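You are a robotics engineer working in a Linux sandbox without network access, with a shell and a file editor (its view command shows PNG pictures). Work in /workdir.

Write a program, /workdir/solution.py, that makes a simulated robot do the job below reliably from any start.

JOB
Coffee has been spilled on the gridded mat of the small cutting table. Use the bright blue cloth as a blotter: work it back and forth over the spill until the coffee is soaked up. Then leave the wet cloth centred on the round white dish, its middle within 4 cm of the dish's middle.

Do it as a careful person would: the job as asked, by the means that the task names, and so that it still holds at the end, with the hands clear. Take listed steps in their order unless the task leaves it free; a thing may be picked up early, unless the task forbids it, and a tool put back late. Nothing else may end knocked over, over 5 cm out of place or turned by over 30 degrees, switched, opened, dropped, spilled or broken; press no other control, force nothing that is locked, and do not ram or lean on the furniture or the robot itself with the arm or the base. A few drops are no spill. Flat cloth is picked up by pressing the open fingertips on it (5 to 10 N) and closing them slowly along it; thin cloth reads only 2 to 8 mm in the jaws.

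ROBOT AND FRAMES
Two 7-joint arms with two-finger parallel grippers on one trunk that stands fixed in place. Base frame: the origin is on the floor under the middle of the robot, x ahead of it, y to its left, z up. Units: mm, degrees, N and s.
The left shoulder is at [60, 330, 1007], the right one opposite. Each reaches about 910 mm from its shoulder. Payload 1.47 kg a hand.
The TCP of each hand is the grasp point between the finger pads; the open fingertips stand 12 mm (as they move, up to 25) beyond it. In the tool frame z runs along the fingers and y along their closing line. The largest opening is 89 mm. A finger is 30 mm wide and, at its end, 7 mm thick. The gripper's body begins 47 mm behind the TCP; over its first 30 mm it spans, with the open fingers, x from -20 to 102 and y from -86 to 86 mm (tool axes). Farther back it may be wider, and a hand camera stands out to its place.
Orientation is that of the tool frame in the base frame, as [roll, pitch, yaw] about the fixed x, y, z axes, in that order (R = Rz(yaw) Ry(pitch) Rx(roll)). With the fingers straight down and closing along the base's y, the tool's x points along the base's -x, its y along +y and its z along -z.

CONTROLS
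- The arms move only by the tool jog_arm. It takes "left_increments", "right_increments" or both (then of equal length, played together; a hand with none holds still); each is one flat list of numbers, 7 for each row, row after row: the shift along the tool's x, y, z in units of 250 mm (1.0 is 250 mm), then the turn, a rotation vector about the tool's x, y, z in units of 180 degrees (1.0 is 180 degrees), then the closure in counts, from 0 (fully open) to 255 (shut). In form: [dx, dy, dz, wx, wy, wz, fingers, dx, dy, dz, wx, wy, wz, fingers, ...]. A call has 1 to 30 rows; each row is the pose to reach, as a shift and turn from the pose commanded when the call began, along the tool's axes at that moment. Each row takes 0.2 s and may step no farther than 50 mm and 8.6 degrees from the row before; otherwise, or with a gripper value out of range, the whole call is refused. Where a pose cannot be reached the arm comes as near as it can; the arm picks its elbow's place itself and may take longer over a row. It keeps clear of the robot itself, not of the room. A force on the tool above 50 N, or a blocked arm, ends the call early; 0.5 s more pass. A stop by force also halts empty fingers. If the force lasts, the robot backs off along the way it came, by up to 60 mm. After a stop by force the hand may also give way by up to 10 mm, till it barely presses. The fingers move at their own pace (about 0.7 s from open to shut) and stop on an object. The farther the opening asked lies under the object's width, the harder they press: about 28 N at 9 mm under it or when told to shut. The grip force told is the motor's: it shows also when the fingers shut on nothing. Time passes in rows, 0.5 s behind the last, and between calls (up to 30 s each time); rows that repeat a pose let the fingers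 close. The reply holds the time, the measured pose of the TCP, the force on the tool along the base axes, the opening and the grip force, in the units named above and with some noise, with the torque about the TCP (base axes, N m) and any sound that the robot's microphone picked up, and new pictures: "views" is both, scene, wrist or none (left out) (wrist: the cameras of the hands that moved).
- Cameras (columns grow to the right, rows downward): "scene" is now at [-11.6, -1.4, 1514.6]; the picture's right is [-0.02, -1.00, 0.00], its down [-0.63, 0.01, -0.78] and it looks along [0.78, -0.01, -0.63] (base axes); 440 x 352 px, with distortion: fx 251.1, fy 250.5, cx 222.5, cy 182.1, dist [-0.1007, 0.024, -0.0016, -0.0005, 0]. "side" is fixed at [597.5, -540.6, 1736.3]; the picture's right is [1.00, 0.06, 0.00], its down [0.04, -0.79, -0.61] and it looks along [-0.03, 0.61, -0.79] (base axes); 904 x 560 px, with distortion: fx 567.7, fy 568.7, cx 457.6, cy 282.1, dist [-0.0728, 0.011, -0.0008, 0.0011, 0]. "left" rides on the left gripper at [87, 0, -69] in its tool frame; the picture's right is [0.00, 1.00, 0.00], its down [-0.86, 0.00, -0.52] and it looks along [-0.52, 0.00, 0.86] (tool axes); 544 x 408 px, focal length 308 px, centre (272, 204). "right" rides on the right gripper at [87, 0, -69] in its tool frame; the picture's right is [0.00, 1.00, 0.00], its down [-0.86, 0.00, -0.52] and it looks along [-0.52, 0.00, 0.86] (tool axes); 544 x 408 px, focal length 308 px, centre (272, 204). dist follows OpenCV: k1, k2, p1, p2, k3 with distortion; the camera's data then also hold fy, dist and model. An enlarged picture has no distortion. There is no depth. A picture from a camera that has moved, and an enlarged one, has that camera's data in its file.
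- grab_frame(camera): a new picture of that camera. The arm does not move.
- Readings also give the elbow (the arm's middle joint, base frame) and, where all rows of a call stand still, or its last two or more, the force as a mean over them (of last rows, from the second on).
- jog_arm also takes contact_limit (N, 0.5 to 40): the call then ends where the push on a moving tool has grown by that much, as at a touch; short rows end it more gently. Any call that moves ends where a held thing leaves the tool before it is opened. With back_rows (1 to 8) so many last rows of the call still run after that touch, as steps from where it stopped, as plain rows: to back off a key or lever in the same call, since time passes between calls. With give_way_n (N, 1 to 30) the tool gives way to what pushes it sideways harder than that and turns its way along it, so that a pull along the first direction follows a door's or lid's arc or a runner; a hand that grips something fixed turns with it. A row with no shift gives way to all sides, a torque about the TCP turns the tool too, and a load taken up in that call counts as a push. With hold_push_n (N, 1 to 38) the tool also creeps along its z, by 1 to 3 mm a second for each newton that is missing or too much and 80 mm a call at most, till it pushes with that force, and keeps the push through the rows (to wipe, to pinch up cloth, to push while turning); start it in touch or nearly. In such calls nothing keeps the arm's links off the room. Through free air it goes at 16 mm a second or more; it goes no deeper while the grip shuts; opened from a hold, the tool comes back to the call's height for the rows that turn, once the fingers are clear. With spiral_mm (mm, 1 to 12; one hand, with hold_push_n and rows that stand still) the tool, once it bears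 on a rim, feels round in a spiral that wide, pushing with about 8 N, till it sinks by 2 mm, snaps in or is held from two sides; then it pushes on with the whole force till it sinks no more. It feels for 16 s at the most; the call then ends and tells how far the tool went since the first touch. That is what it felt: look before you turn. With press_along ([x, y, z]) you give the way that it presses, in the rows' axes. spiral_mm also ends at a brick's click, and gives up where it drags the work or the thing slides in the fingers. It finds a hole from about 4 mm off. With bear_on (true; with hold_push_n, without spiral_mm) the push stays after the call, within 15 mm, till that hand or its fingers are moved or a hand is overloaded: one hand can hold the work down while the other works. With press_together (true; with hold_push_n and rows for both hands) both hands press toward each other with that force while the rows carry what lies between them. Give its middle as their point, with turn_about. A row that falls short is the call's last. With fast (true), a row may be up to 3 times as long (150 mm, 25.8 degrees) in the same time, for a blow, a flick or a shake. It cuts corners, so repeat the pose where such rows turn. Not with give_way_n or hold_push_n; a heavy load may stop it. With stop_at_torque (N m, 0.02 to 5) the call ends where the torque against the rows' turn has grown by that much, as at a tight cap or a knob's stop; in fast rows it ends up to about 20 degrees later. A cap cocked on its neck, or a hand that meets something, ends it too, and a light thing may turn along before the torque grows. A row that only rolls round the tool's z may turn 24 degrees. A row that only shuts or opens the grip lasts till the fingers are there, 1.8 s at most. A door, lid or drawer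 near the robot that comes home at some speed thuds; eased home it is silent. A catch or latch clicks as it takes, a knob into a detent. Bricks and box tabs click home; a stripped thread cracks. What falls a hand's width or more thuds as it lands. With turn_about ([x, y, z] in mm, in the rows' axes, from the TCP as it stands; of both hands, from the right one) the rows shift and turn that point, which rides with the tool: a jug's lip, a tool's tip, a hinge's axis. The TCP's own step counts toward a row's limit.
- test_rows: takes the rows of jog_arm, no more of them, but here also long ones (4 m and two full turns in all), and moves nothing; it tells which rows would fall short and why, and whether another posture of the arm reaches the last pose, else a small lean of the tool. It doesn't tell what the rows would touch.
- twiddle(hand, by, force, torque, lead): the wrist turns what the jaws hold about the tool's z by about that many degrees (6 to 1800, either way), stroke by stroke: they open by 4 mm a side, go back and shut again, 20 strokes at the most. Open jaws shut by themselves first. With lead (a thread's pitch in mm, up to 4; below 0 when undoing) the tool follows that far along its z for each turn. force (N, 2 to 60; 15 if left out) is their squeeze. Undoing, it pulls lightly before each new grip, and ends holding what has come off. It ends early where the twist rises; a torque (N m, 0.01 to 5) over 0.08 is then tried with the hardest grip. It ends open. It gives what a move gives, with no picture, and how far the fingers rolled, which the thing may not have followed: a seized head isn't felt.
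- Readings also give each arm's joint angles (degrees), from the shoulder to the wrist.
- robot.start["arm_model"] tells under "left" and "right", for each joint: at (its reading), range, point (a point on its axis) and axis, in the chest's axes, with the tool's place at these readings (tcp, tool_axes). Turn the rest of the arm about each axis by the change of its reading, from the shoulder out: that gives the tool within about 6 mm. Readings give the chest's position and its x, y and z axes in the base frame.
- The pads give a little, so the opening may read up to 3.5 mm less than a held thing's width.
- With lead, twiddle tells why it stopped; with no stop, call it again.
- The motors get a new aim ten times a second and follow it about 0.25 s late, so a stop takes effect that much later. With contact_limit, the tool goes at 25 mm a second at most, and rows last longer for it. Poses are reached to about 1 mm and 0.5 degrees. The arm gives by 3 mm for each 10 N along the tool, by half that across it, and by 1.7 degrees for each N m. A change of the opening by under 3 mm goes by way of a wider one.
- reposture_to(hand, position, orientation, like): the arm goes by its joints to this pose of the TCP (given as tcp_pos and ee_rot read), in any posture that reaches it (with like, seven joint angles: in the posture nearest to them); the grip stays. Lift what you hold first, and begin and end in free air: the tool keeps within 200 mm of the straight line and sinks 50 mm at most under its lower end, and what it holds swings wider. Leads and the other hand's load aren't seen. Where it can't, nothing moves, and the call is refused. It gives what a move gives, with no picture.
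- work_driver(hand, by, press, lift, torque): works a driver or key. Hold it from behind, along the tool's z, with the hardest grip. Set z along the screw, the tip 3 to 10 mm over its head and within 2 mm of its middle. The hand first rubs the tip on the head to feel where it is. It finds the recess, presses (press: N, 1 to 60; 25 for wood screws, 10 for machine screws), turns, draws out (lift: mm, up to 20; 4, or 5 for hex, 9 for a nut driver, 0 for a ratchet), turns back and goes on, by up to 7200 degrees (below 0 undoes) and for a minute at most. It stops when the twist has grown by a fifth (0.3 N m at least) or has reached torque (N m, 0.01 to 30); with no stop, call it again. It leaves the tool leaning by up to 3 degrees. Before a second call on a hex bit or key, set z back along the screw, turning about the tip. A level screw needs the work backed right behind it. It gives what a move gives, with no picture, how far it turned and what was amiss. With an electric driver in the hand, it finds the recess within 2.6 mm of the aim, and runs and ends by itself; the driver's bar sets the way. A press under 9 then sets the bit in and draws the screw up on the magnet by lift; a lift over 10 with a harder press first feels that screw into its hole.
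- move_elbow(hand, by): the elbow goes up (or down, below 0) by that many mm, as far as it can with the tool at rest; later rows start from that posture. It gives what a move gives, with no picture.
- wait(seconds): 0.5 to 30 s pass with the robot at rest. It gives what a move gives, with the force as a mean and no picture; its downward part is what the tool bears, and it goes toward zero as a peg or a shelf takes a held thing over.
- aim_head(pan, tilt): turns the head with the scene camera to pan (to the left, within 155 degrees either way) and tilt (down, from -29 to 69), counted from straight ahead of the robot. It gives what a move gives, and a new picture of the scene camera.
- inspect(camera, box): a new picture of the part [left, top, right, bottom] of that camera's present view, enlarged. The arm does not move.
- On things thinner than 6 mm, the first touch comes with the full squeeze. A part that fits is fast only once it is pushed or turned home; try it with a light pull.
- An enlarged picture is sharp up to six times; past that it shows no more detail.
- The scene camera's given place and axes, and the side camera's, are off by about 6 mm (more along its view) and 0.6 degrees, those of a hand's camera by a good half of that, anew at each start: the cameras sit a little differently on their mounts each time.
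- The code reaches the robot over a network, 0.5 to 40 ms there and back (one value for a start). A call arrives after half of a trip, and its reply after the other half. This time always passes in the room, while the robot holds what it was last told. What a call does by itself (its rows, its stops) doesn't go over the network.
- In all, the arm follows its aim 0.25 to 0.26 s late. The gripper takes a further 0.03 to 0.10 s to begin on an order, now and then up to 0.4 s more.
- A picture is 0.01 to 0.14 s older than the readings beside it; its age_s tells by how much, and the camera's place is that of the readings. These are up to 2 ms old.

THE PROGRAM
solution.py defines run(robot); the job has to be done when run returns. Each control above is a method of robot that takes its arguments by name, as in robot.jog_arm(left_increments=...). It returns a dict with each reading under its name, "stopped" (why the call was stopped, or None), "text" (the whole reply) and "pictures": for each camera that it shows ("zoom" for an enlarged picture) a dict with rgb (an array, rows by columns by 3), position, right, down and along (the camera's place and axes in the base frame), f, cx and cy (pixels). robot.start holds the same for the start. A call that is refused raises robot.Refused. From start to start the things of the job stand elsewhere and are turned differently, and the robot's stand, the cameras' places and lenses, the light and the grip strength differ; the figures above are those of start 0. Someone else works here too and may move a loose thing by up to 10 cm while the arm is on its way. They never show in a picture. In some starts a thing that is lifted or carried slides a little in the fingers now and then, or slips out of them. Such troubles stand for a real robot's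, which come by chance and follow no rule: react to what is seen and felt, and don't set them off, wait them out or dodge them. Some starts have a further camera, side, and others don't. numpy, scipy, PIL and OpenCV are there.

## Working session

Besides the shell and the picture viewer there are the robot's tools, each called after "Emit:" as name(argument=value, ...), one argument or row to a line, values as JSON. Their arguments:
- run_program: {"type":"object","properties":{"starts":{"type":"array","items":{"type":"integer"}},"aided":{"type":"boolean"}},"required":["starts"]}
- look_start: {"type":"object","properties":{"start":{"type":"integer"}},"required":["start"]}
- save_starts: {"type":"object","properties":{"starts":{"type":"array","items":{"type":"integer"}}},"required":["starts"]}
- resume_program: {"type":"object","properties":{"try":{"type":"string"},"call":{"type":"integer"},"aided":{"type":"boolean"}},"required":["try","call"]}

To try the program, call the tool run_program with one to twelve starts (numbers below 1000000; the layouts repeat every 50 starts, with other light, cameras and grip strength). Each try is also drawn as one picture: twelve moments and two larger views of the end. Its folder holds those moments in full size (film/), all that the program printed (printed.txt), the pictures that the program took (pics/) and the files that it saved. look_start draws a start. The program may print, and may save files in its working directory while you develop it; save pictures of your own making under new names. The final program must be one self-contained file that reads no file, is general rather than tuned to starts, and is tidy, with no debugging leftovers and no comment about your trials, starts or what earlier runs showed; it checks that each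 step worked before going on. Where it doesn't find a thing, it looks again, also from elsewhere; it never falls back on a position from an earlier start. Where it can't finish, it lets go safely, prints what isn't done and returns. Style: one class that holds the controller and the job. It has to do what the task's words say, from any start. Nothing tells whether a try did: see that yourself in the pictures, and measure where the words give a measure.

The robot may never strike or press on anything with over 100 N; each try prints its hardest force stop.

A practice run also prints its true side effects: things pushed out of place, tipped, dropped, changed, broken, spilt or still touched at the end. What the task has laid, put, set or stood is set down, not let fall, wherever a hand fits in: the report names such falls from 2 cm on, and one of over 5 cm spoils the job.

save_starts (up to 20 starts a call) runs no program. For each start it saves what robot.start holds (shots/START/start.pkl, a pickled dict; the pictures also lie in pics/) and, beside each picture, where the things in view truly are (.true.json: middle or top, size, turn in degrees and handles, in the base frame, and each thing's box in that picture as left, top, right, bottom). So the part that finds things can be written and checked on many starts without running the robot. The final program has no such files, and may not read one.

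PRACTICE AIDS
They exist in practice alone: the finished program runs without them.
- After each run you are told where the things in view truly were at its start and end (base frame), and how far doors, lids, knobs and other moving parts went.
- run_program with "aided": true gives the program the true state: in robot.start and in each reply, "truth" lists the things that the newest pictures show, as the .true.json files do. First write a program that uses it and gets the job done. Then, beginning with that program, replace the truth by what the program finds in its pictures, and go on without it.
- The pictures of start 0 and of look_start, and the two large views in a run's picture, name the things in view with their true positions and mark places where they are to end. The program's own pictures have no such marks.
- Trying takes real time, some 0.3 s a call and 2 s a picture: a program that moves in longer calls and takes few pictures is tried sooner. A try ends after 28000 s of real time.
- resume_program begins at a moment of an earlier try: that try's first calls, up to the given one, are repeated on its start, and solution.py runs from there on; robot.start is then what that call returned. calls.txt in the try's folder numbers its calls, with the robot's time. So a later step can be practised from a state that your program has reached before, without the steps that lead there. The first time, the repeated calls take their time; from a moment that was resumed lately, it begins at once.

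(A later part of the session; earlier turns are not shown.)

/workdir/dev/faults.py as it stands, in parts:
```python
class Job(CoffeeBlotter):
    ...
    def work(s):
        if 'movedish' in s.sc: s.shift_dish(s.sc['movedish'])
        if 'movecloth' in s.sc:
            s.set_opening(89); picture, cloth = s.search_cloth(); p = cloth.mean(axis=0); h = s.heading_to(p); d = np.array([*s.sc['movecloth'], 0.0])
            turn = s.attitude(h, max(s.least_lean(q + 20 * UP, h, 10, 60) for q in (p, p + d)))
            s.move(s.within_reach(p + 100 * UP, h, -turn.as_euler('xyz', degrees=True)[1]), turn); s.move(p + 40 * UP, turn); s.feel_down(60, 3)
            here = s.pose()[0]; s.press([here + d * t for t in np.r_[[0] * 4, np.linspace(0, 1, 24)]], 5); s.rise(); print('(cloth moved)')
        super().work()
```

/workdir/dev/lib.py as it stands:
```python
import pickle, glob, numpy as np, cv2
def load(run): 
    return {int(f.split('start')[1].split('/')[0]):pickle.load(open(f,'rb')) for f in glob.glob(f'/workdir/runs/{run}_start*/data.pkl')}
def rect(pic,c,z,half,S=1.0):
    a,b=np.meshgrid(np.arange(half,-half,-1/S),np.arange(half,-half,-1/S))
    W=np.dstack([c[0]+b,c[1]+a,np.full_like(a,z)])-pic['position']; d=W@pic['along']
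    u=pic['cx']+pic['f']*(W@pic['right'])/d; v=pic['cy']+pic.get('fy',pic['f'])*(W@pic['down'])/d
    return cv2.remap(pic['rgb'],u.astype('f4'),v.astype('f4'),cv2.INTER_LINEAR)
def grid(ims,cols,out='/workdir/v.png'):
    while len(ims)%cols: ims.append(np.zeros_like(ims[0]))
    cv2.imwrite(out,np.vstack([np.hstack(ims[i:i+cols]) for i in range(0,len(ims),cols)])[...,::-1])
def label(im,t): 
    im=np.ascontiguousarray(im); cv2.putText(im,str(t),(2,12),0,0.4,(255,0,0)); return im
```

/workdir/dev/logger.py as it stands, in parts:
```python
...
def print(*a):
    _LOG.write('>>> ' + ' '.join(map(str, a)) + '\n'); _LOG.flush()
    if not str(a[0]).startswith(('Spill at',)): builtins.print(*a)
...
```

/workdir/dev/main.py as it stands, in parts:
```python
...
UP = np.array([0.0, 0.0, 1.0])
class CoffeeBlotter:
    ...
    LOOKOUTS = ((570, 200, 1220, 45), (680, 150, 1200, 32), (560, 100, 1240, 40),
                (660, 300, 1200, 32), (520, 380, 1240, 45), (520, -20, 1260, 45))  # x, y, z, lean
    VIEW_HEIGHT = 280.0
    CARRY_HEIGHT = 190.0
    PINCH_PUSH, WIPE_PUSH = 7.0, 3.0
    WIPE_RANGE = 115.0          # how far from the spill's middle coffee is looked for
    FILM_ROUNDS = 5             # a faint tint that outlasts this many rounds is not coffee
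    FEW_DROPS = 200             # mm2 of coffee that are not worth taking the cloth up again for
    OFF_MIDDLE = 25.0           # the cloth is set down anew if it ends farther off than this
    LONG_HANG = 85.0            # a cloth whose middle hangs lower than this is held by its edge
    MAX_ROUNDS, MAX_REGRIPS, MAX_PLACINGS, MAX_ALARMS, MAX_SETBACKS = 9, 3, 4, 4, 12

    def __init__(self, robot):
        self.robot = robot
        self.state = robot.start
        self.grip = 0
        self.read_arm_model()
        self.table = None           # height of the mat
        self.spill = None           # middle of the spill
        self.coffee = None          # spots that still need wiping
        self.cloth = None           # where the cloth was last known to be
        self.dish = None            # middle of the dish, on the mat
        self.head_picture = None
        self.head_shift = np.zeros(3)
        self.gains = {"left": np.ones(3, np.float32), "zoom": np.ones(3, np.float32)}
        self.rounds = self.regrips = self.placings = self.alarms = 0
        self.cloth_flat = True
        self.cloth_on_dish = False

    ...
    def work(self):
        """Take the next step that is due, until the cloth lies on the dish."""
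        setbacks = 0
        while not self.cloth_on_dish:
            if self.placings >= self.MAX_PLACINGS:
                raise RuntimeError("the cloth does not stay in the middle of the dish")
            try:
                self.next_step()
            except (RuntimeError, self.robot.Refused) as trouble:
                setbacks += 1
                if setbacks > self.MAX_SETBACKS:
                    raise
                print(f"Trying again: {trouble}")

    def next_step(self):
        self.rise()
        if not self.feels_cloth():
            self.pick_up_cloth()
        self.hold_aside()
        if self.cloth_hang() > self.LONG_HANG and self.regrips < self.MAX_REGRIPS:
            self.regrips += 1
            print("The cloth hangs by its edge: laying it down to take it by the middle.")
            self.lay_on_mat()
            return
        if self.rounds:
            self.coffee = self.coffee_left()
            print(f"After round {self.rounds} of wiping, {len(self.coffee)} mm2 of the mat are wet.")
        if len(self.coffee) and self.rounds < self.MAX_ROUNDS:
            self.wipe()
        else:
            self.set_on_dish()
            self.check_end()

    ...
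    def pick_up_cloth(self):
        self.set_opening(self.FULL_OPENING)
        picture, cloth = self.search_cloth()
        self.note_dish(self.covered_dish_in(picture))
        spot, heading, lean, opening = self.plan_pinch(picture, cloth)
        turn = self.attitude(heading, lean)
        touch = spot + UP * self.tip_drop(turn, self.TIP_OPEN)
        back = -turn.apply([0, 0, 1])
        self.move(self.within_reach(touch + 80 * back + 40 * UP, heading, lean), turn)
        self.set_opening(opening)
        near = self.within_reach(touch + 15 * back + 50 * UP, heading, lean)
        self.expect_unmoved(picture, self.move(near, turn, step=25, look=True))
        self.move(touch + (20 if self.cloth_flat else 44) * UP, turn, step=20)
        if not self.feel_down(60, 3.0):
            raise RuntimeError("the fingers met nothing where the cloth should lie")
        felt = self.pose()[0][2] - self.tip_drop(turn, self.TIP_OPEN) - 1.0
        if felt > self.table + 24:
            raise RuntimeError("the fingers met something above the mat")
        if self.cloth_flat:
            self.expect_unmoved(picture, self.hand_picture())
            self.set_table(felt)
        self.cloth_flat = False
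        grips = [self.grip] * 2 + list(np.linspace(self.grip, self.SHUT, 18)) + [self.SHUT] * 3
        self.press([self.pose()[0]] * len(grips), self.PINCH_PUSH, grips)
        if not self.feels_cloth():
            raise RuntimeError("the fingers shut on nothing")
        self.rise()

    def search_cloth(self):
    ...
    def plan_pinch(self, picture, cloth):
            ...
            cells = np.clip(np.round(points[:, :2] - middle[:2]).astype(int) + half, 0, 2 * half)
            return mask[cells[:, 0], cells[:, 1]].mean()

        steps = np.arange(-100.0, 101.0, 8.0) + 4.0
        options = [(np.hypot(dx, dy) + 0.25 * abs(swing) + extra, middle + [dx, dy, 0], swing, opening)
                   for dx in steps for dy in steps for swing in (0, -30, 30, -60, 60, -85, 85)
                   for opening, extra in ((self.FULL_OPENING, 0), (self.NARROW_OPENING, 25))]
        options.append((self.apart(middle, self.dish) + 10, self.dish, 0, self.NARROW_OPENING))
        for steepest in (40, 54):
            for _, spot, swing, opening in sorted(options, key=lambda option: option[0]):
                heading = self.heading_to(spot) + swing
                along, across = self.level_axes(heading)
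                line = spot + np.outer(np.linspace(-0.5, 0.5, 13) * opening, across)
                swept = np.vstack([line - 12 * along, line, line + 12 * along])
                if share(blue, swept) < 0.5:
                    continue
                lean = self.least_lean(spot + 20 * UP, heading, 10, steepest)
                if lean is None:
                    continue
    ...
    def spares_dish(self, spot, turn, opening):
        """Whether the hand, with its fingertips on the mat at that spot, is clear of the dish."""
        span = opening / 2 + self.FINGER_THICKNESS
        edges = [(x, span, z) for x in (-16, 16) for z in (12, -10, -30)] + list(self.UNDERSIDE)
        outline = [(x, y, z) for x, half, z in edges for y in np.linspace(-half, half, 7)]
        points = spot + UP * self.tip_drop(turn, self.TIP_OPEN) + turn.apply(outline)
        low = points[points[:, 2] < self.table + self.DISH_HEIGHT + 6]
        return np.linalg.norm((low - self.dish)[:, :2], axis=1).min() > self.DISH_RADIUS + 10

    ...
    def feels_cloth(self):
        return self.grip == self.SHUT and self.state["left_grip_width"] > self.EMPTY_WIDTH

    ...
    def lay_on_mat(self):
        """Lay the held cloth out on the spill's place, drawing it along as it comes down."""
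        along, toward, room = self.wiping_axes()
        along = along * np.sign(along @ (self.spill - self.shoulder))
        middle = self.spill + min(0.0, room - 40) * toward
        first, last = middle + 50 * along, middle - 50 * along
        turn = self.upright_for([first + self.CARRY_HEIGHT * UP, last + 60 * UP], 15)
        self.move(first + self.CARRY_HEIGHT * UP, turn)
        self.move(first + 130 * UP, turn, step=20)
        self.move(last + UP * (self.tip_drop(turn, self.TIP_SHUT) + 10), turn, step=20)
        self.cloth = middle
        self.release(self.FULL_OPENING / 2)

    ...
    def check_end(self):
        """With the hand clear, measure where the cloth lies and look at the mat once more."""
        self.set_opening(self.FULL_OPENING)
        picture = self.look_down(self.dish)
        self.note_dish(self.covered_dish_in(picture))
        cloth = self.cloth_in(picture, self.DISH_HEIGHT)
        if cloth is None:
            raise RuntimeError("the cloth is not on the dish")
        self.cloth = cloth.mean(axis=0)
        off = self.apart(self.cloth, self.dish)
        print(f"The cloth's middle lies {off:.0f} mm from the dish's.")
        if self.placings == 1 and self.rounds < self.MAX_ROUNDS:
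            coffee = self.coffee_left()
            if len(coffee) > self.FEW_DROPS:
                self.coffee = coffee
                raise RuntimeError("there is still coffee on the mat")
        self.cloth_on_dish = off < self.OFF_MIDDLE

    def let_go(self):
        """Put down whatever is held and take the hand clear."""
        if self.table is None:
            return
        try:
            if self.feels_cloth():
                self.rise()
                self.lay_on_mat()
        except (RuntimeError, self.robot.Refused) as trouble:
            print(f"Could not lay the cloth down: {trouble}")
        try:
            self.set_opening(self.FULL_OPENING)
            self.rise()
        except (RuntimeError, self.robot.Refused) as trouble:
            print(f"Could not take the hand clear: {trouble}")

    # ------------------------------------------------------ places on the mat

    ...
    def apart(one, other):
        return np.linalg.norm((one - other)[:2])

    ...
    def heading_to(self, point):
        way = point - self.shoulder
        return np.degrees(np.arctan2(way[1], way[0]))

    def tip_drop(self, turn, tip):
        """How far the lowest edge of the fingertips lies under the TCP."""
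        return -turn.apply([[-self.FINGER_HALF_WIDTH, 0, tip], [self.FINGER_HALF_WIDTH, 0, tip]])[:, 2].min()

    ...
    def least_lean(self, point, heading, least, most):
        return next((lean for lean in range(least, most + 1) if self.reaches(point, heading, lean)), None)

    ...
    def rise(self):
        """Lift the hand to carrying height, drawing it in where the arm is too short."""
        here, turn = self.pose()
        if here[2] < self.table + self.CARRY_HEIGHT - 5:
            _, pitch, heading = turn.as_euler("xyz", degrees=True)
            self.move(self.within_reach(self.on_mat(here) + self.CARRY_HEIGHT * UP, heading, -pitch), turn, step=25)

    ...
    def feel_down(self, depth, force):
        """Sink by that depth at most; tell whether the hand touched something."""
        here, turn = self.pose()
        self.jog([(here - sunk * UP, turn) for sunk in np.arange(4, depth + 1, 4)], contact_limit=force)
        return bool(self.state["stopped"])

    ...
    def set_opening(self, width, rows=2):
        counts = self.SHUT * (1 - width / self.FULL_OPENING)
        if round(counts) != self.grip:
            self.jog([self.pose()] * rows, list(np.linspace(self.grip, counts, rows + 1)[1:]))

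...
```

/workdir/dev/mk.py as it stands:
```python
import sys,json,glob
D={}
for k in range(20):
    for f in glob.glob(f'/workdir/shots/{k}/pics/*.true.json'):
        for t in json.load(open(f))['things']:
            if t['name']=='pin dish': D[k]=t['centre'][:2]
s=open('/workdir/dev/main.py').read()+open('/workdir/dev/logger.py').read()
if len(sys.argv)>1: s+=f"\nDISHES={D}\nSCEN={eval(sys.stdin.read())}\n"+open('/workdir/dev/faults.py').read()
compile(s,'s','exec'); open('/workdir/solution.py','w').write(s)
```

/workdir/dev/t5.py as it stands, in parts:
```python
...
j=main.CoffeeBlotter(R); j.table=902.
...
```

```bash
cd /workdir && grep -A22 -m1 dropped runs/017_start311/log.txt | cut -c1-190; echo; grep -A12 -m1 "lies 28" runs/017_start303/log.txt | cut -c1-190; tail -8 runs/017_start303/log.txt | cut -c1-190; python3 - <<'E'
import sys; sys.path.insert(0,'dev')
from lib import *
D=load('017'); ims=[]
for k in (311,364,303):
  L=[e for e in D[k] if e['tag'].startswith('move<look_down<search_cloth')]; M=[e for e in D[k] if e['tag'].startswith('move<pick_up')]
  for e in (L[1],L[2],M[2],L[-1]):
        ims.append(label(cv2.resize(e['pic']['rgb'],(480,360)),f"{k} {e['n']} {e['tag']}"))
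grid(ims,4)
E
```

```text
>>> (dropped)
46 [98] move<set_on_dish<set_on_dish p=[674, 335, 988] lean=10 Fz=-0.6 w=0.0 gf=22.4 blue=[671, 341, 934] pin =[672, 338, 919]  
>>> Trying again: the cloth has slipped out of the fingers
47 [100] move<rise p=[674, 336, 1091] lean=10 Fz=0.0 w=0.0 gf=22.6 blue=[671, 341, 934] pin =[672, 338, 919]  
48 [102] set_opening<pick_up_cloth p=[674, 335, 1091] lean=10 Fz=0.1 w=88.8 gf=0.1 blue=[671, 341, 934] pin =[672, 338, 919]  
49 [104] move<look_down<search_cloth<search_cloth<pick_up_cloth p=[574, 334, 1185] lean=30 Fz=-0.8 w=88.8 gf=0.0 blue=[671, 341, 934] pin =[672, 338, 919]  
50 [107] move<pick_up_cloth p=[657, 333, 1035] lean=10 Fz=-0.6 w=88.8 gf=0.0 blue=[671, 341, 934] pin =[672, 338, 919]  
51 [109] set_opening<pick_up_cloth p=[657, 333, 1035] lean=10 Fz=-0.7 w=36.2 gf=0.1 blue=[671, 341, 934] pin =[672, 338, 919]  
52 [111] move<pick_up_cloth p=[670, 336, 982] lean=10 Fz=-0.2 w=36.2 gf=0.1 blue=[671, 341, 934] pin =[672, 338, 919]  
53 [112] move<pick_up_cloth p=[672, 335, 960] lean=10 Fz=0.6 w=36.2 gf=0.0 blue=[671, 341, 934] pin =[672, 338, 919]  
54 [114] feel_down<pick_up_cloth p=[673, 335, 944] lean=10 Fz=0.5 w=36.2 gf=0.1 blue=[671, 341, 930] pin =[672, 338, 919] STOP stopped in row 6 (left hand): the force on the tool changed by 
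>>> Trying again: the fingers met something above the mat
55 [117] move<rise p=[673, 335, 1092] lean=10 Fz=0.0 w=36.2 gf=0.0 blue=[670, 340, 931] pin =[672, 338, 919]  
56 [118] set_opening<pick_up_cloth p=[673, 336, 1093] lean=10 Fz=-0.1 w=88.9 gf=0.0 blue=[670, 340, 931] pin =[672, 338, 919]  
57 [120] move<look_down<search_cloth<search_cloth<pick_up_cloth p=[581, 338, 1182] lean=30 Fz=-0.1 w=88.9 gf=0.0 blue=[670, 340, 931] pin =[672, 338, 919]  
58 [123] move<pick_up_cloth p=[658, 336, 1036] lean=10 Fz=0.7 w=88.9 gf=0.1 blue=[670, 340, 931] pin =[672, 338, 919]  
59 [124] set_opening<pick_up_cloth p=[658, 336, 1036] lean=10 Fz=0.2 w=35.7 gf=0.0 blue=[670, 340, 931] pin =[672, 338, 919]  
60 [126] move<pick_up_cloth p=[669, 337, 981] lean=10 Fz=1.4 w=35.7 gf=0.1 blue=[670, 340, 931] pin =[672, 338, 919]  
61 [127] move<pick_up_cloth p=[672, 334, 962] lean=10 Fz=0.3 w=35.7 gf=0.1 blue=[670, 340, 931] pin =[672, 338, 919]  
62 [129] feel_down<pick_up_cloth p=[673, 334, 944] lean=10 Fz=0.2 w=35.7 gf=0.1 blue=[671, 340, 930] pin =[672, 338, 919] STOP stopped in row 7 (left hand): the force on the tool changed by 
>>> Trying again: the fingers met something above the mat
63 [132] move<rise p=[672, 334, 1093] lean=10 Fz=0.5 w=35.7 gf=0.0 blue=[671, 340, 931] pin =[672, 338, 919]  
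64 [134] set_opening<pick_up_cloth p=[672, 334, 1093] lean=10 Fz=-0.4 w=88.8 gf=0.0 blue=[671, 340, 931] pin =[672, 338, 919]  

>>> The cloth's middle lies 28 mm from the dish's.
69 inspect zoom<coffee_left<check_end blue=[638, 287, 940] pin =[662, 288, 919]
70 [156] move<look_down<search_cloth<search_cloth<pick_up_cloth p=[537, 291, 1182] lean=30 Fz=0.8 w=88.8 gf=0.1 blue=[638, 287, 940] pin =[662, 288, 919]  
71 [160] move<pick_up_cloth p=[652, 286, 1035] lean=10 Fz=0.0 w=88.8 gf=0.0 blue=[638, 287, 940] pin =[662, 288, 919]  
72 [162] set_opening<pick_up_cloth p=[652, 285, 1035] lean=10 Fz=0.0 w=36.0 gf=0.0 blue=[638, 287, 940] pin =[662, 288, 919]  
73 [163] move<pick_up_cloth p=[663, 288, 980] lean=10 Fz=-0.8 w=36.0 gf=0.1 blue=[638, 287, 940] pin =[662, 288, 919]  
74 [165] move<pick_up_cloth p=[664, 286, 961] lean=10 Fz=-0.2 w=36.0 gf=0.0 blue=[639, 287, 938] pin =[662, 288, 919]  
75 [166] feel_down<pick_up_cloth p=[664, 287, 944] lean=10 Fz=1.8 w=36.0 gf=0.2 blue=[640, 287, 935] pin =[662, 288, 919] STOP stopped in row 7 (left hand): the force on the tool changed by 
>>> Trying again: the fingers met something above the mat
76 [169] move<rise p=[665, 288, 1091] lean=10 Fz=-0.4 w=36.0 gf=0.1 blue=[639, 286, 936] pin =[662, 288, 919]  
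77 [171] set_opening<pick_up_cloth p=[665, 288, 1091] lean=10 Fz=-0.3 w=88.8 gf=0.1 blue=[639, 286, 936] pin =[662, 288, 919]  
78 [173] move<look_down<search_cloth<search_cloth<pick_up_cloth p=[542, 289, 1184] lean=30 Fz=0.8 w=88.8 gf=0.2 blue=[639, 286, 936] pin =[662, 288, 919]  
79 [176] move<pick_up_cloth p=[651, 287, 1034] lean=10 Fz=0.5 w=88.8 gf=0.1 blue=[639, 286, 936] pin =[662, 288, 919]  
160 [344] set_opening<pick_up_cloth p=[650, 288, 1035] lean=10 Fz=-0.5 w=36.0 gf=0.0 blue=[641, 288, 932] pin =[662, 288, 919]  
161 [346] move<pick_up_cloth p=[664, 287, 982] lean=10 Fz=0.6 w=36.0 gf=0.0 blue=[641, 288, 932] pin =[662, 288, 919]  
162 [347] move<pick_up_cloth p=[665, 286, 960] lean=10 Fz=-0.4 w=36.0 gf=0.1 blue=[642, 288, 932] pin =[662, 288, 919]  
163 [349] feel_down<pick_up_cloth p=[666, 287, 945] lean=10 Fz=2.1 w=36.0 gf=0.7 blue=[642, 289, 931] pin =[662, 288, 919] STOP stopped in row 6 (left hand): the force on the tool changed by
>>> Stopped: the fingers met something above the mat
164 [351] set_opening<let_go p=[666, 287, 945] lean=10 Fz=-0.1 w=89.9 gf=0.0 blue=[642, 290, 932] pin =[663, 287, 919]  
165 [354] move<rise<let_go p=[665, 288, 1092] lean=10 Fz=-1.8 w=89.5 gf=0.1 blue=[641, 291, 1079] pin =[662, 287, 1066]  
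>>> Not done: the cloth is not centred on the dish.
```

View /workdir/v.png

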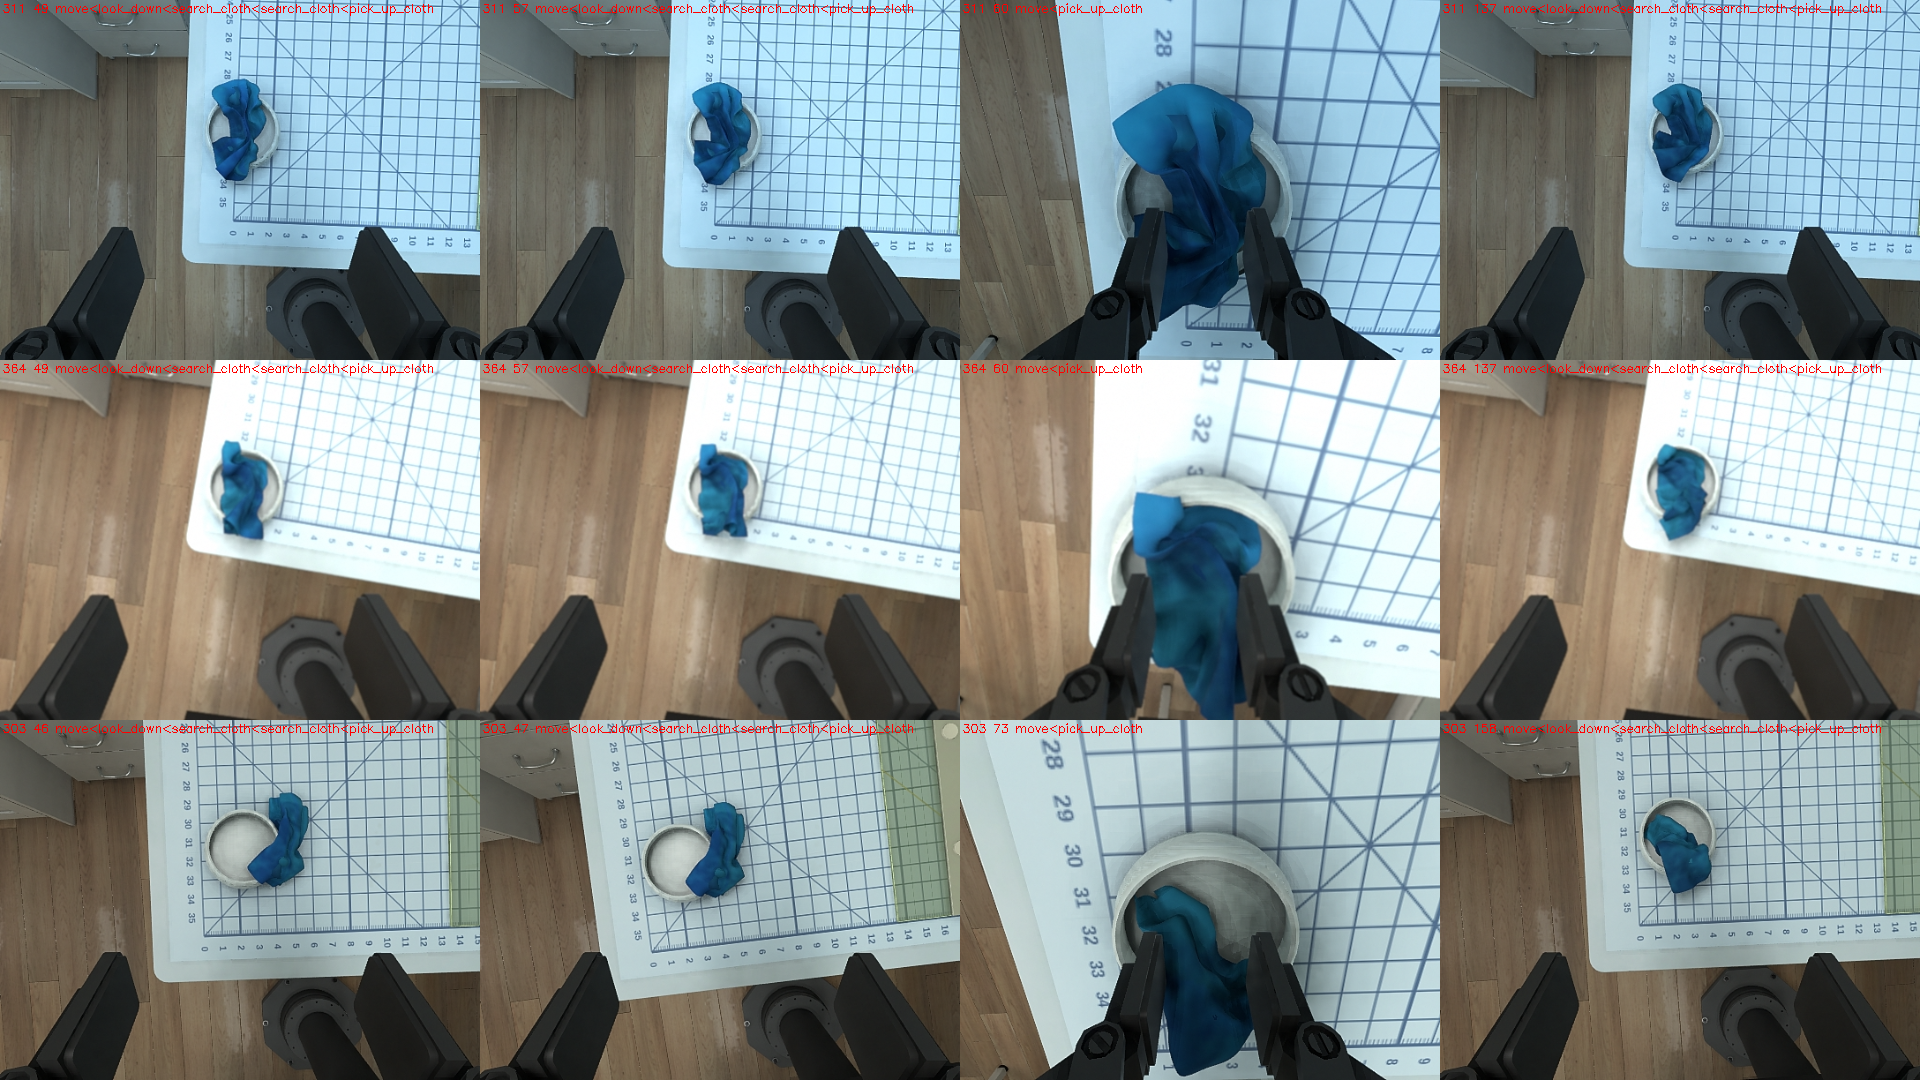

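```bash
cd /workdir && python3 - <<'E'
s=open('dev/main.py').read()
def rep(a,b,n=1):
    global s
    assert s.count(a)==n,(a,s.count(a)); s=s.replace(a,b)
rep('''    def tip_drop(self, turn, tip):
        """How far the lowest edge of the fingertips lies under the TCP."""
''','''    def tip_length(self, opening):
        """How far the fingertips stand beyond the TCP."""
        return self.TIP_SHUT - (self.TIP_SHUT - self.TIP_OPEN) * (opening / self.FULL_OPENING) ** 2

    def tip_drop(self, turn, opening=0.0):
        """How far the lowest edge of the fingertips lies under the TCP."""
        tip = self.tip_length(opening)
''')
rep("self.tip_drop(turn, self.TIP_OPEN)","self.tip_drop(turn, opening)",3)
rep("self.tip_drop(turn, self.TIP_SHUT)","self.tip_drop(turn)",2)
rep("for z in (12, -10, -30)]","for z in (self.tip_length(opening), 0, -15, -30)]")
rep("if felt > self.table + 24:","if felt > self.table + self.DISH_HEIGHT - 7:")
rep('''        if not self.feel_down(60, 3.0):
''','''        self.pinches.append(spot)
        if not self.feel_down(60, 3.0):
''')
rep('''            raise RuntimeError("the fingers shut on nothing")
''','''            raise RuntimeError("the fingers shut on nothing")
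        self.pinches.clear()
''')
rep('''        self.cloth_flat = True
''','''        self.pinches = []           # spots where the cloth could not be pinched
        self.cloth_flat = True
''')
rep('''        for steepest in (40, 54):
            for _, spot, swing, opening in sorted(options, key=lambda option: option[0]):
''','''        options.sort(key=lambda option: option[0] + 20 * sum(self.apart(option[1], old) < 12 for old in self.pinches))
        for steepest in (40, 54):
            for _, spot, swing, opening in options:
''')
rep('''        try:
            if self.feels_cloth():
                self.rise()
                self.lay_on_mat()
        except (RuntimeError, self.robot.Refused) as trouble:
            print(f"Could not lay the cloth down: {trouble}")
        try:
            self.set_opening(self.FULL_OPENING)
            self.rise()
        except (RuntimeError, self.robot.Refused) as trouble:
            print(f"Could not take the hand clear: {trouble}")
''','''        try:
            self.rise()
            if self.feels_cloth():
                self.lay_on_mat()
        except (RuntimeError, self.robot.Refused) as trouble:
            print(f"Could not put the cloth down and take the hand clear: {trouble}")
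        if self.grip == self.SHUT:
            self.set_opening(self.NARROW_OPENING)
''')
rep("    OFF_MIDDLE = 25.0           # the cloth is set down anew if it ends farther off than this\n","    OFF_MIDDLE = (27.0, 27.0, 33.0, 38.0)  # how far off the cloth may end, at each attempt to set it down\n")
rep("MAX_ROUNDS, MAX_REGRIPS, MAX_PLACINGS, MAX_ALARMS, MAX_SETBACKS = 9, 3, 4, 4, 12","MAX_ROUNDS, MAX_REGRIPS, MAX_ALARMS, MAX_SETBACKS = 9, 3, 4, 12")
rep("self.placings >= self.MAX_PLACINGS","self.placings == len(self.OFF_MIDDLE)")
rep("off < self.OFF_MIDDLE","off < self.OFF_MIDDLE[self.placings - 1]")
open('dev/main.py','w').write(s)
s=open('dev/faults.py').read()
rep("p = cloth.mean(axis=0); h = s.heading_to(p); d = np.array([*s.sc['movecloth'], 0.0])","p = cloth.mean(axis=0) + [*s.sc.get('at', (0, 0)), 0]; h = s.heading_to(p); d = np.array([*s.sc['movecloth'], 0.0])")
rep("s.least_lean(q + 20 * UP, h, 10, 60) for","s.least_lean(q + 20 * UP, h, 10, 60) or 50 for")
open('dev/faults.py','w').write(s)
E
python3 - <<'E'
import sys; sys.path.insert(0,'/workdir/dev')
from t5 import *
for y in (60,160,260,360):
    print(y,[(x,j.least_lean(np.array([x,y,922.]),j.heading_to(np.array([x,y,922.])),10,70)) for x in range(900,1000,10)])
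E
python3 dev/mk.py f <<'E'
{11:{'drop':[('move<set_on_dish<set_on_dish',2,0)]},
 3:{'drop':[('move<set_on_dish<set_on_dish',1,0.4)]},
 14:{'drop':[('move<set_on_dish<set_on_dish',2,0)]},
 2:{'drop':[('move<set_on_dish<set_on_dish',1,0.55)]},
 18:{'drop':[('move<set_on_dish<set_on_dish',1,0.5)]},
 9:{'movecloth':(65,0),'at':(-50,0)},
 12:{'corner':(-55,-80)},
 13:{'off':(-30,0)},
 17:{'off':(0,32)},
 5:{'corner':(55,80),'noregrip':1},
 16:{'movedish':(-15,-80)},
 0:{'drop':[('move<hover<hold_aside',1,0.4),('move<wipe',2,0),('move<hover<sight_dish<set_on_dish<set_on_dish',1,0.5)]},
}
E
```

```text
60 [(900, 55), (910, None), (920, None), (930, None), (940, None), (950, None), (960, None), (970, None), (980, None), (990, None)]
160 [(900, 43), (910, 47), (920, 52), (930, 59), (940, None), (950, None), (960, None), (970, None), (980, None), (990, None)]
260 [(900, 38), (910, 41), (920, 45), (930, 50), (940, 56), (950, None), (960, None), (970, None), (980, None), (990, None)]
360 [(900, 37), (910, 40), (920, 44), (930, 48), (940, 54), (950, 65), (960, None), (970, None), (980, None), (990, None)]
```

Emit:
run_program(
  starts=[311,303,364,402,368,309,312,413,417,405,416,400],
  aided=true,
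)

```text
start 311: the program ran to its end; ended at 146 s after 73 calls; force stops 0; side effects: none; picture: runs/018_start311/film.png
truly, at the start (base frame, mm): blue batik piece middle [875.0, 210.0, 903.0]; pin dish middle [672.0, 338.0, 919.0], turned 74.0 degrees
truly, at the end (base frame, mm): blue batik piece middle [656.0, 333.0, 932.0]; pin dish middle [664.0, 333.0, 919.0], turned 76.0 degrees
scenario 11 {'drop': [('move<set_on_dish<set_on_dish', 2, 0)]}
After round 1 of wiping, 2045 mm2 of the mat are wet.
After round 2 of wiping, 0 mm2 of the mat are wet.
(dropped)
Trying again: the cloth has slipped out of the fingers
After round 2 of wiping, 0 mm2 of the mat are wet.
The cloth's middle lies 10 mm from the dish's.
Done: the coffee is soaked up and the cloth lies centred on the dish.

start 303: the program ran to its end; ended at 156 s after 70 calls; force stops 0; side effects: none; picture: runs/018_start303/film.png
truly, at the start (base frame, mm): blue batik piece middle [875.0, 210.0, 903.0]; pin dish middle [662.0, 288.0, 919.0], turned -155.0 degrees
truly, at the end (base frame, mm): blue batik piece middle [650.0, 290.0, 932.0]; pin dish middle [664.0, 291.0, 919.0], turned -154.0 degrees
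scenario 3 {'drop': [('move<set_on_dish<set_on_dish', 1, 0.4)]}
After round 1 of wiping, 3198 mm2 of the mat are wet.
After round 2 of wiping, 0 mm2 of the mat are wet.
(dropped)
Trying again: the cloth has slipped out of the fingers
After round 2 of wiping, 0 mm2 of the mat are wet.
The cloth's middle lies 18 mm from the dish's.
Done: the coffee is soaked up and the cloth lies centred on the dish.

start 364: the program ran to its end; ended at 143 s after 73 calls; force stops 0; side effects: none; picture: runs/018_start364/film.png
truly, at the start (base frame, mm): blue batik piece middle [925.0, 260.0, 903.0]; pin dish middle [628.0, 403.0, 919.0], turned 172.0 degrees
truly, at the end (base frame, mm): blue batik piece middle [610.0, 410.0, 930.0]; pin dish middle [629.0, 403.0, 919.0], turned 172.0 degrees
scenario 14 {'drop': [('move<set_on_dish<set_on_dish', 2, 0)]}
After round 1 of wiping, 1618 mm2 of the mat are wet.
After round 2 of wiping, 0 mm2 of the mat are wet.
(dropped)
Trying again: the cloth has slipped out of the fingers
After round 2 of wiping, 0 mm2 of the mat are wet.
The cloth's middle lies 18 mm from the dish's.
Done: the coffee is soaked up and the cloth lies centred on the dish.

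start 402: the program ran to its end; ended at 166 s after 70 calls; force stops 0; side effects: none; picture: runs/018_start402/film.png
truly, at the start (base frame, mm): blue batik piece middle [925.0, 160.0, 903.0]; pin dish middle [772.0, 306.0, 919.0], turned 17.0 degrees
truly, at the end (base frame, mm): blue batik piece middle [790.0, 303.0, 934.0]; pin dish middle [772.0, 306.0, 919.0], turned 17.0 degrees
scenario 2 {'drop': [('move<set_on_dish<set_on_dish', 1, 0.55)]}
After round 1 of wiping, 1178 mm2 of the mat are wet.
After round 2 of wiping, 0 mm2 of the mat are wet.
(dropped)
Trying again: the cloth has slipped out of the fingers
After round 2 of wiping, 0 mm2 of the mat are wet.
The cloth's middle lies 20 mm from the dish's.
Done: the coffee is soaked up and the cloth lies centred on the dish.

start 368: the program ran to its end; ended at 194 s after 87 calls; force stops 0; side effects: none; picture: runs/018_start368/film.png
truly, at the start (base frame, mm): blue batik piece middle [875.0, 260.0, 903.0]; pin dish middle [605.0, 356.0, 919.0], turned 47.0 degrees
truly, at the end (base frame, mm): blue batik piece middle [604.0, 354.0, 936.0]; pin dish middle [605.0, 356.0, 919.0], turned 47.0 degrees
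scenario 18 {'drop': [('move<set_on_dish<set_on_dish', 1, 0.5)]}
After round 1 of wiping, 1815 mm2 of the mat are wet.
After round 2 of wiping, 0 mm2 of the mat are wet.
(dropped)
Trying again: the cloth has slipped out of the fingers
The cloth hangs by its edge: laying it down to take it by the middle.
After round 2 of wiping, 0 mm2 of the mat are wet.
The cloth's middle lies 5 mm from the dish's.
Done: the coffee is soaked up and the cloth lies centred on the dish.

start 309: the program ran to its end; ended at 151 s after 63 calls; force stops 0; side effects: none; picture: runs/018_start309/film.png
truly, at the start (base frame, mm): blue batik piece middle [925.0, 160.0, 903.0]; pin dish middle [758.0, 306.0, 919.0], turned 75.0 degrees
truly, at the end (base frame, mm): blue batik piece middle [764.0, 300.0, 929.0]; pin dish middle [758.0, 306.0, 919.0], turned 75.0 degrees
scenario 9 {'movecloth': (65, 0), 'at': (-50, 0)}
(cloth moved)
After round 1 of wiping, 1973 mm2 of the mat are wet.
After round 2 of wiping, 0 mm2 of the mat are wet.
The cloth's middle lies 14 mm from the dish's.
Done: the coffee is soaked up and the cloth lies centred on the dish.

start 312: the program ran to its end; ended at 147 s after 68 calls; force stops 0; side effects: none; picture: runs/018_start312/film.png
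truly, at the start (base frame, mm): blue batik piece middle [875.0, 210.0, 903.0]; pin dish middle [745.0, 261.0, 919.0], turned 8.0 degrees
truly, at the end (base frame, mm): blue batik piece middle [751.0, 260.0, 935.0]; pin dish middle [745.0, 261.0, 919.0], turned 8.0 degrees
scenario 12 {'corner': (-55, -80)}
The cloth hangs by its edge: laying it down to take it by the middle.
After round 1 of wiping, 350 mm2 of the mat are wet.
After round 2 of wiping, 0 mm2 of the mat are wet.
The cloth's middle lies 7 mm from the dish's.
Done: the coffee is soaked up and the cloth lies centred on the dish.

start 413: the program ran to its end; ended at 153 s after 64 calls; force stops 0; side effects: none; picture: runs/018_start413/film.png
truly, at the start (base frame, mm): blue batik piece middle [875.0, 210.0, 903.0]; pin dish middle [598.0, 280.0, 919.0], turned 64.0 degrees
truly, at the end (base frame, mm): blue batik piece middle [560.0, 267.0, 929.0]; pin dish middle [593.0, 276.0, 919.0], turned 66.0 degrees
scenario 13 {'off': (-30, 0)}
After round 1 of wiping, 1490 mm2 of the mat are wet.
After round 2 of wiping, 40 mm2 of the mat are wet.
After round 3 of wiping, 0 mm2 of the mat are wet.
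The cloth's middle lies 26 mm from the dish's.
Done: the coffee is soaked up and the cloth lies centred on the dish.

start 417: the program ran to its end; ended at 110 s after 51 calls; force stops 0; side effects: none; picture: runs/018_start417/film.png
truly, at the start (base frame, mm): blue batik piece middle [925.0, 160.0, 903.0]; pin dish middle [634.0, 291.0, 919.0], turned -133.0 degrees
truly, at the end (base frame, mm): blue batik piece middle [644.0, 331.0, 930.0]; pin dish middle [636.0, 310.0, 919.0], turned -132.0 degrees
scenario 17 {'off': (0, 32)}
After round 1 of wiping, 549 mm2 of the mat are wet.
After round 2 of wiping, 0 mm2 of the mat are wet.
The cloth's middle lies 27 mm from the dish's.
Done: the coffee is soaked up and the cloth lies centred on the dish.

start 405: the program ran to its end; ended at 111 s after 53 calls; force stops 0; side effects: none; picture: runs/018_start405/film.png
truly, at the start (base frame, mm): blue batik piece middle [825.0, 210.0, 903.0]; pin dish middle [658.0, 363.0, 919.0], turned 141.0 degrees
truly, at the end (base frame, mm): blue batik piece middle [647.0, 350.0, 931.0]; pin dish middle [658.0, 363.0, 919.0], turned 141.0 degrees
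scenario 5 {'corner': (55, 80), 'noregrip': 1}
After round 1 of wiping, 1550 mm2 of the mat are wet.
After round 2 of wiping, 0 mm2 of the mat are wet.
The cloth's middle lies 18 mm from the dish's.
Done: the coffee is soaked up and the cloth lies centred on the dish.

start 416: the program ran to its end; ended at 135 s after 61 calls; force stops 0; side effects: none; picture: runs/018_start416/film.png
truly, at the start (base frame, mm): blue batik piece middle [825.0, 260.0, 903.0]; pin dish middle [633.0, 349.0, 919.0], turned 59.0 degrees; small purple piece middle [695.0, -260.0, 913.0]
truly, at the end (base frame, mm): blue batik piece middle [546.0, 398.0, 934.0]; pin dish middle [549.0, 401.0, 919.0], turned 56.0 degrees; small purple piece middle [695.0, -260.0, 913.0]
scenario 16 {'movedish': (-15, -80)}
(dish moved)
After round 1 of wiping, 1095 mm2 of the mat are wet.
After round 2 of wiping, 0 mm2 of the mat are wet.
The cloth's middle lies 7 mm from the dish's.
Done: the coffee is soaked up and the cloth lies centred on the dish.

start 400: the program ran to its end; ended at 176 s after 78 calls; force stops 0; side effects: none; picture: runs/018_start400/film.png
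truly, at the start (base frame, mm): blue batik piece middle [875.0, 210.0, 903.0]; pin dish middle [674.0, 324.0, 919.0], turned -131.0 degrees
truly, at the end (base frame, mm): blue batik piece middle [676.0, 319.0, 934.0]; pin dish middle [674.0, 324.0, 919.0], turned -131.0 degrees
scenario 0 {'drop': [('move<hover<hold_aside', 1, 0.4), ('move<wipe', 2, 0), ('move<hover<sight_dish<set_on_dish<set_on_dish', 1, 0.5)]}
(dropped)
Trying again: the cloth has slipped out of the fingers
(dropped)
After round 1 of wiping, 1547 mm2 of the mat are wet.
After round 2 of wiping, 0 mm2 of the mat are wet.
(dropped)
Trying again: the cloth has slipped out of the fingers
After round 2 of wiping, 0 mm2 of the mat are wet.
The cloth's middle lies 6 mm from the dish's.
Done: the coffee is soaked up and the cloth lies centred on the dish.
```

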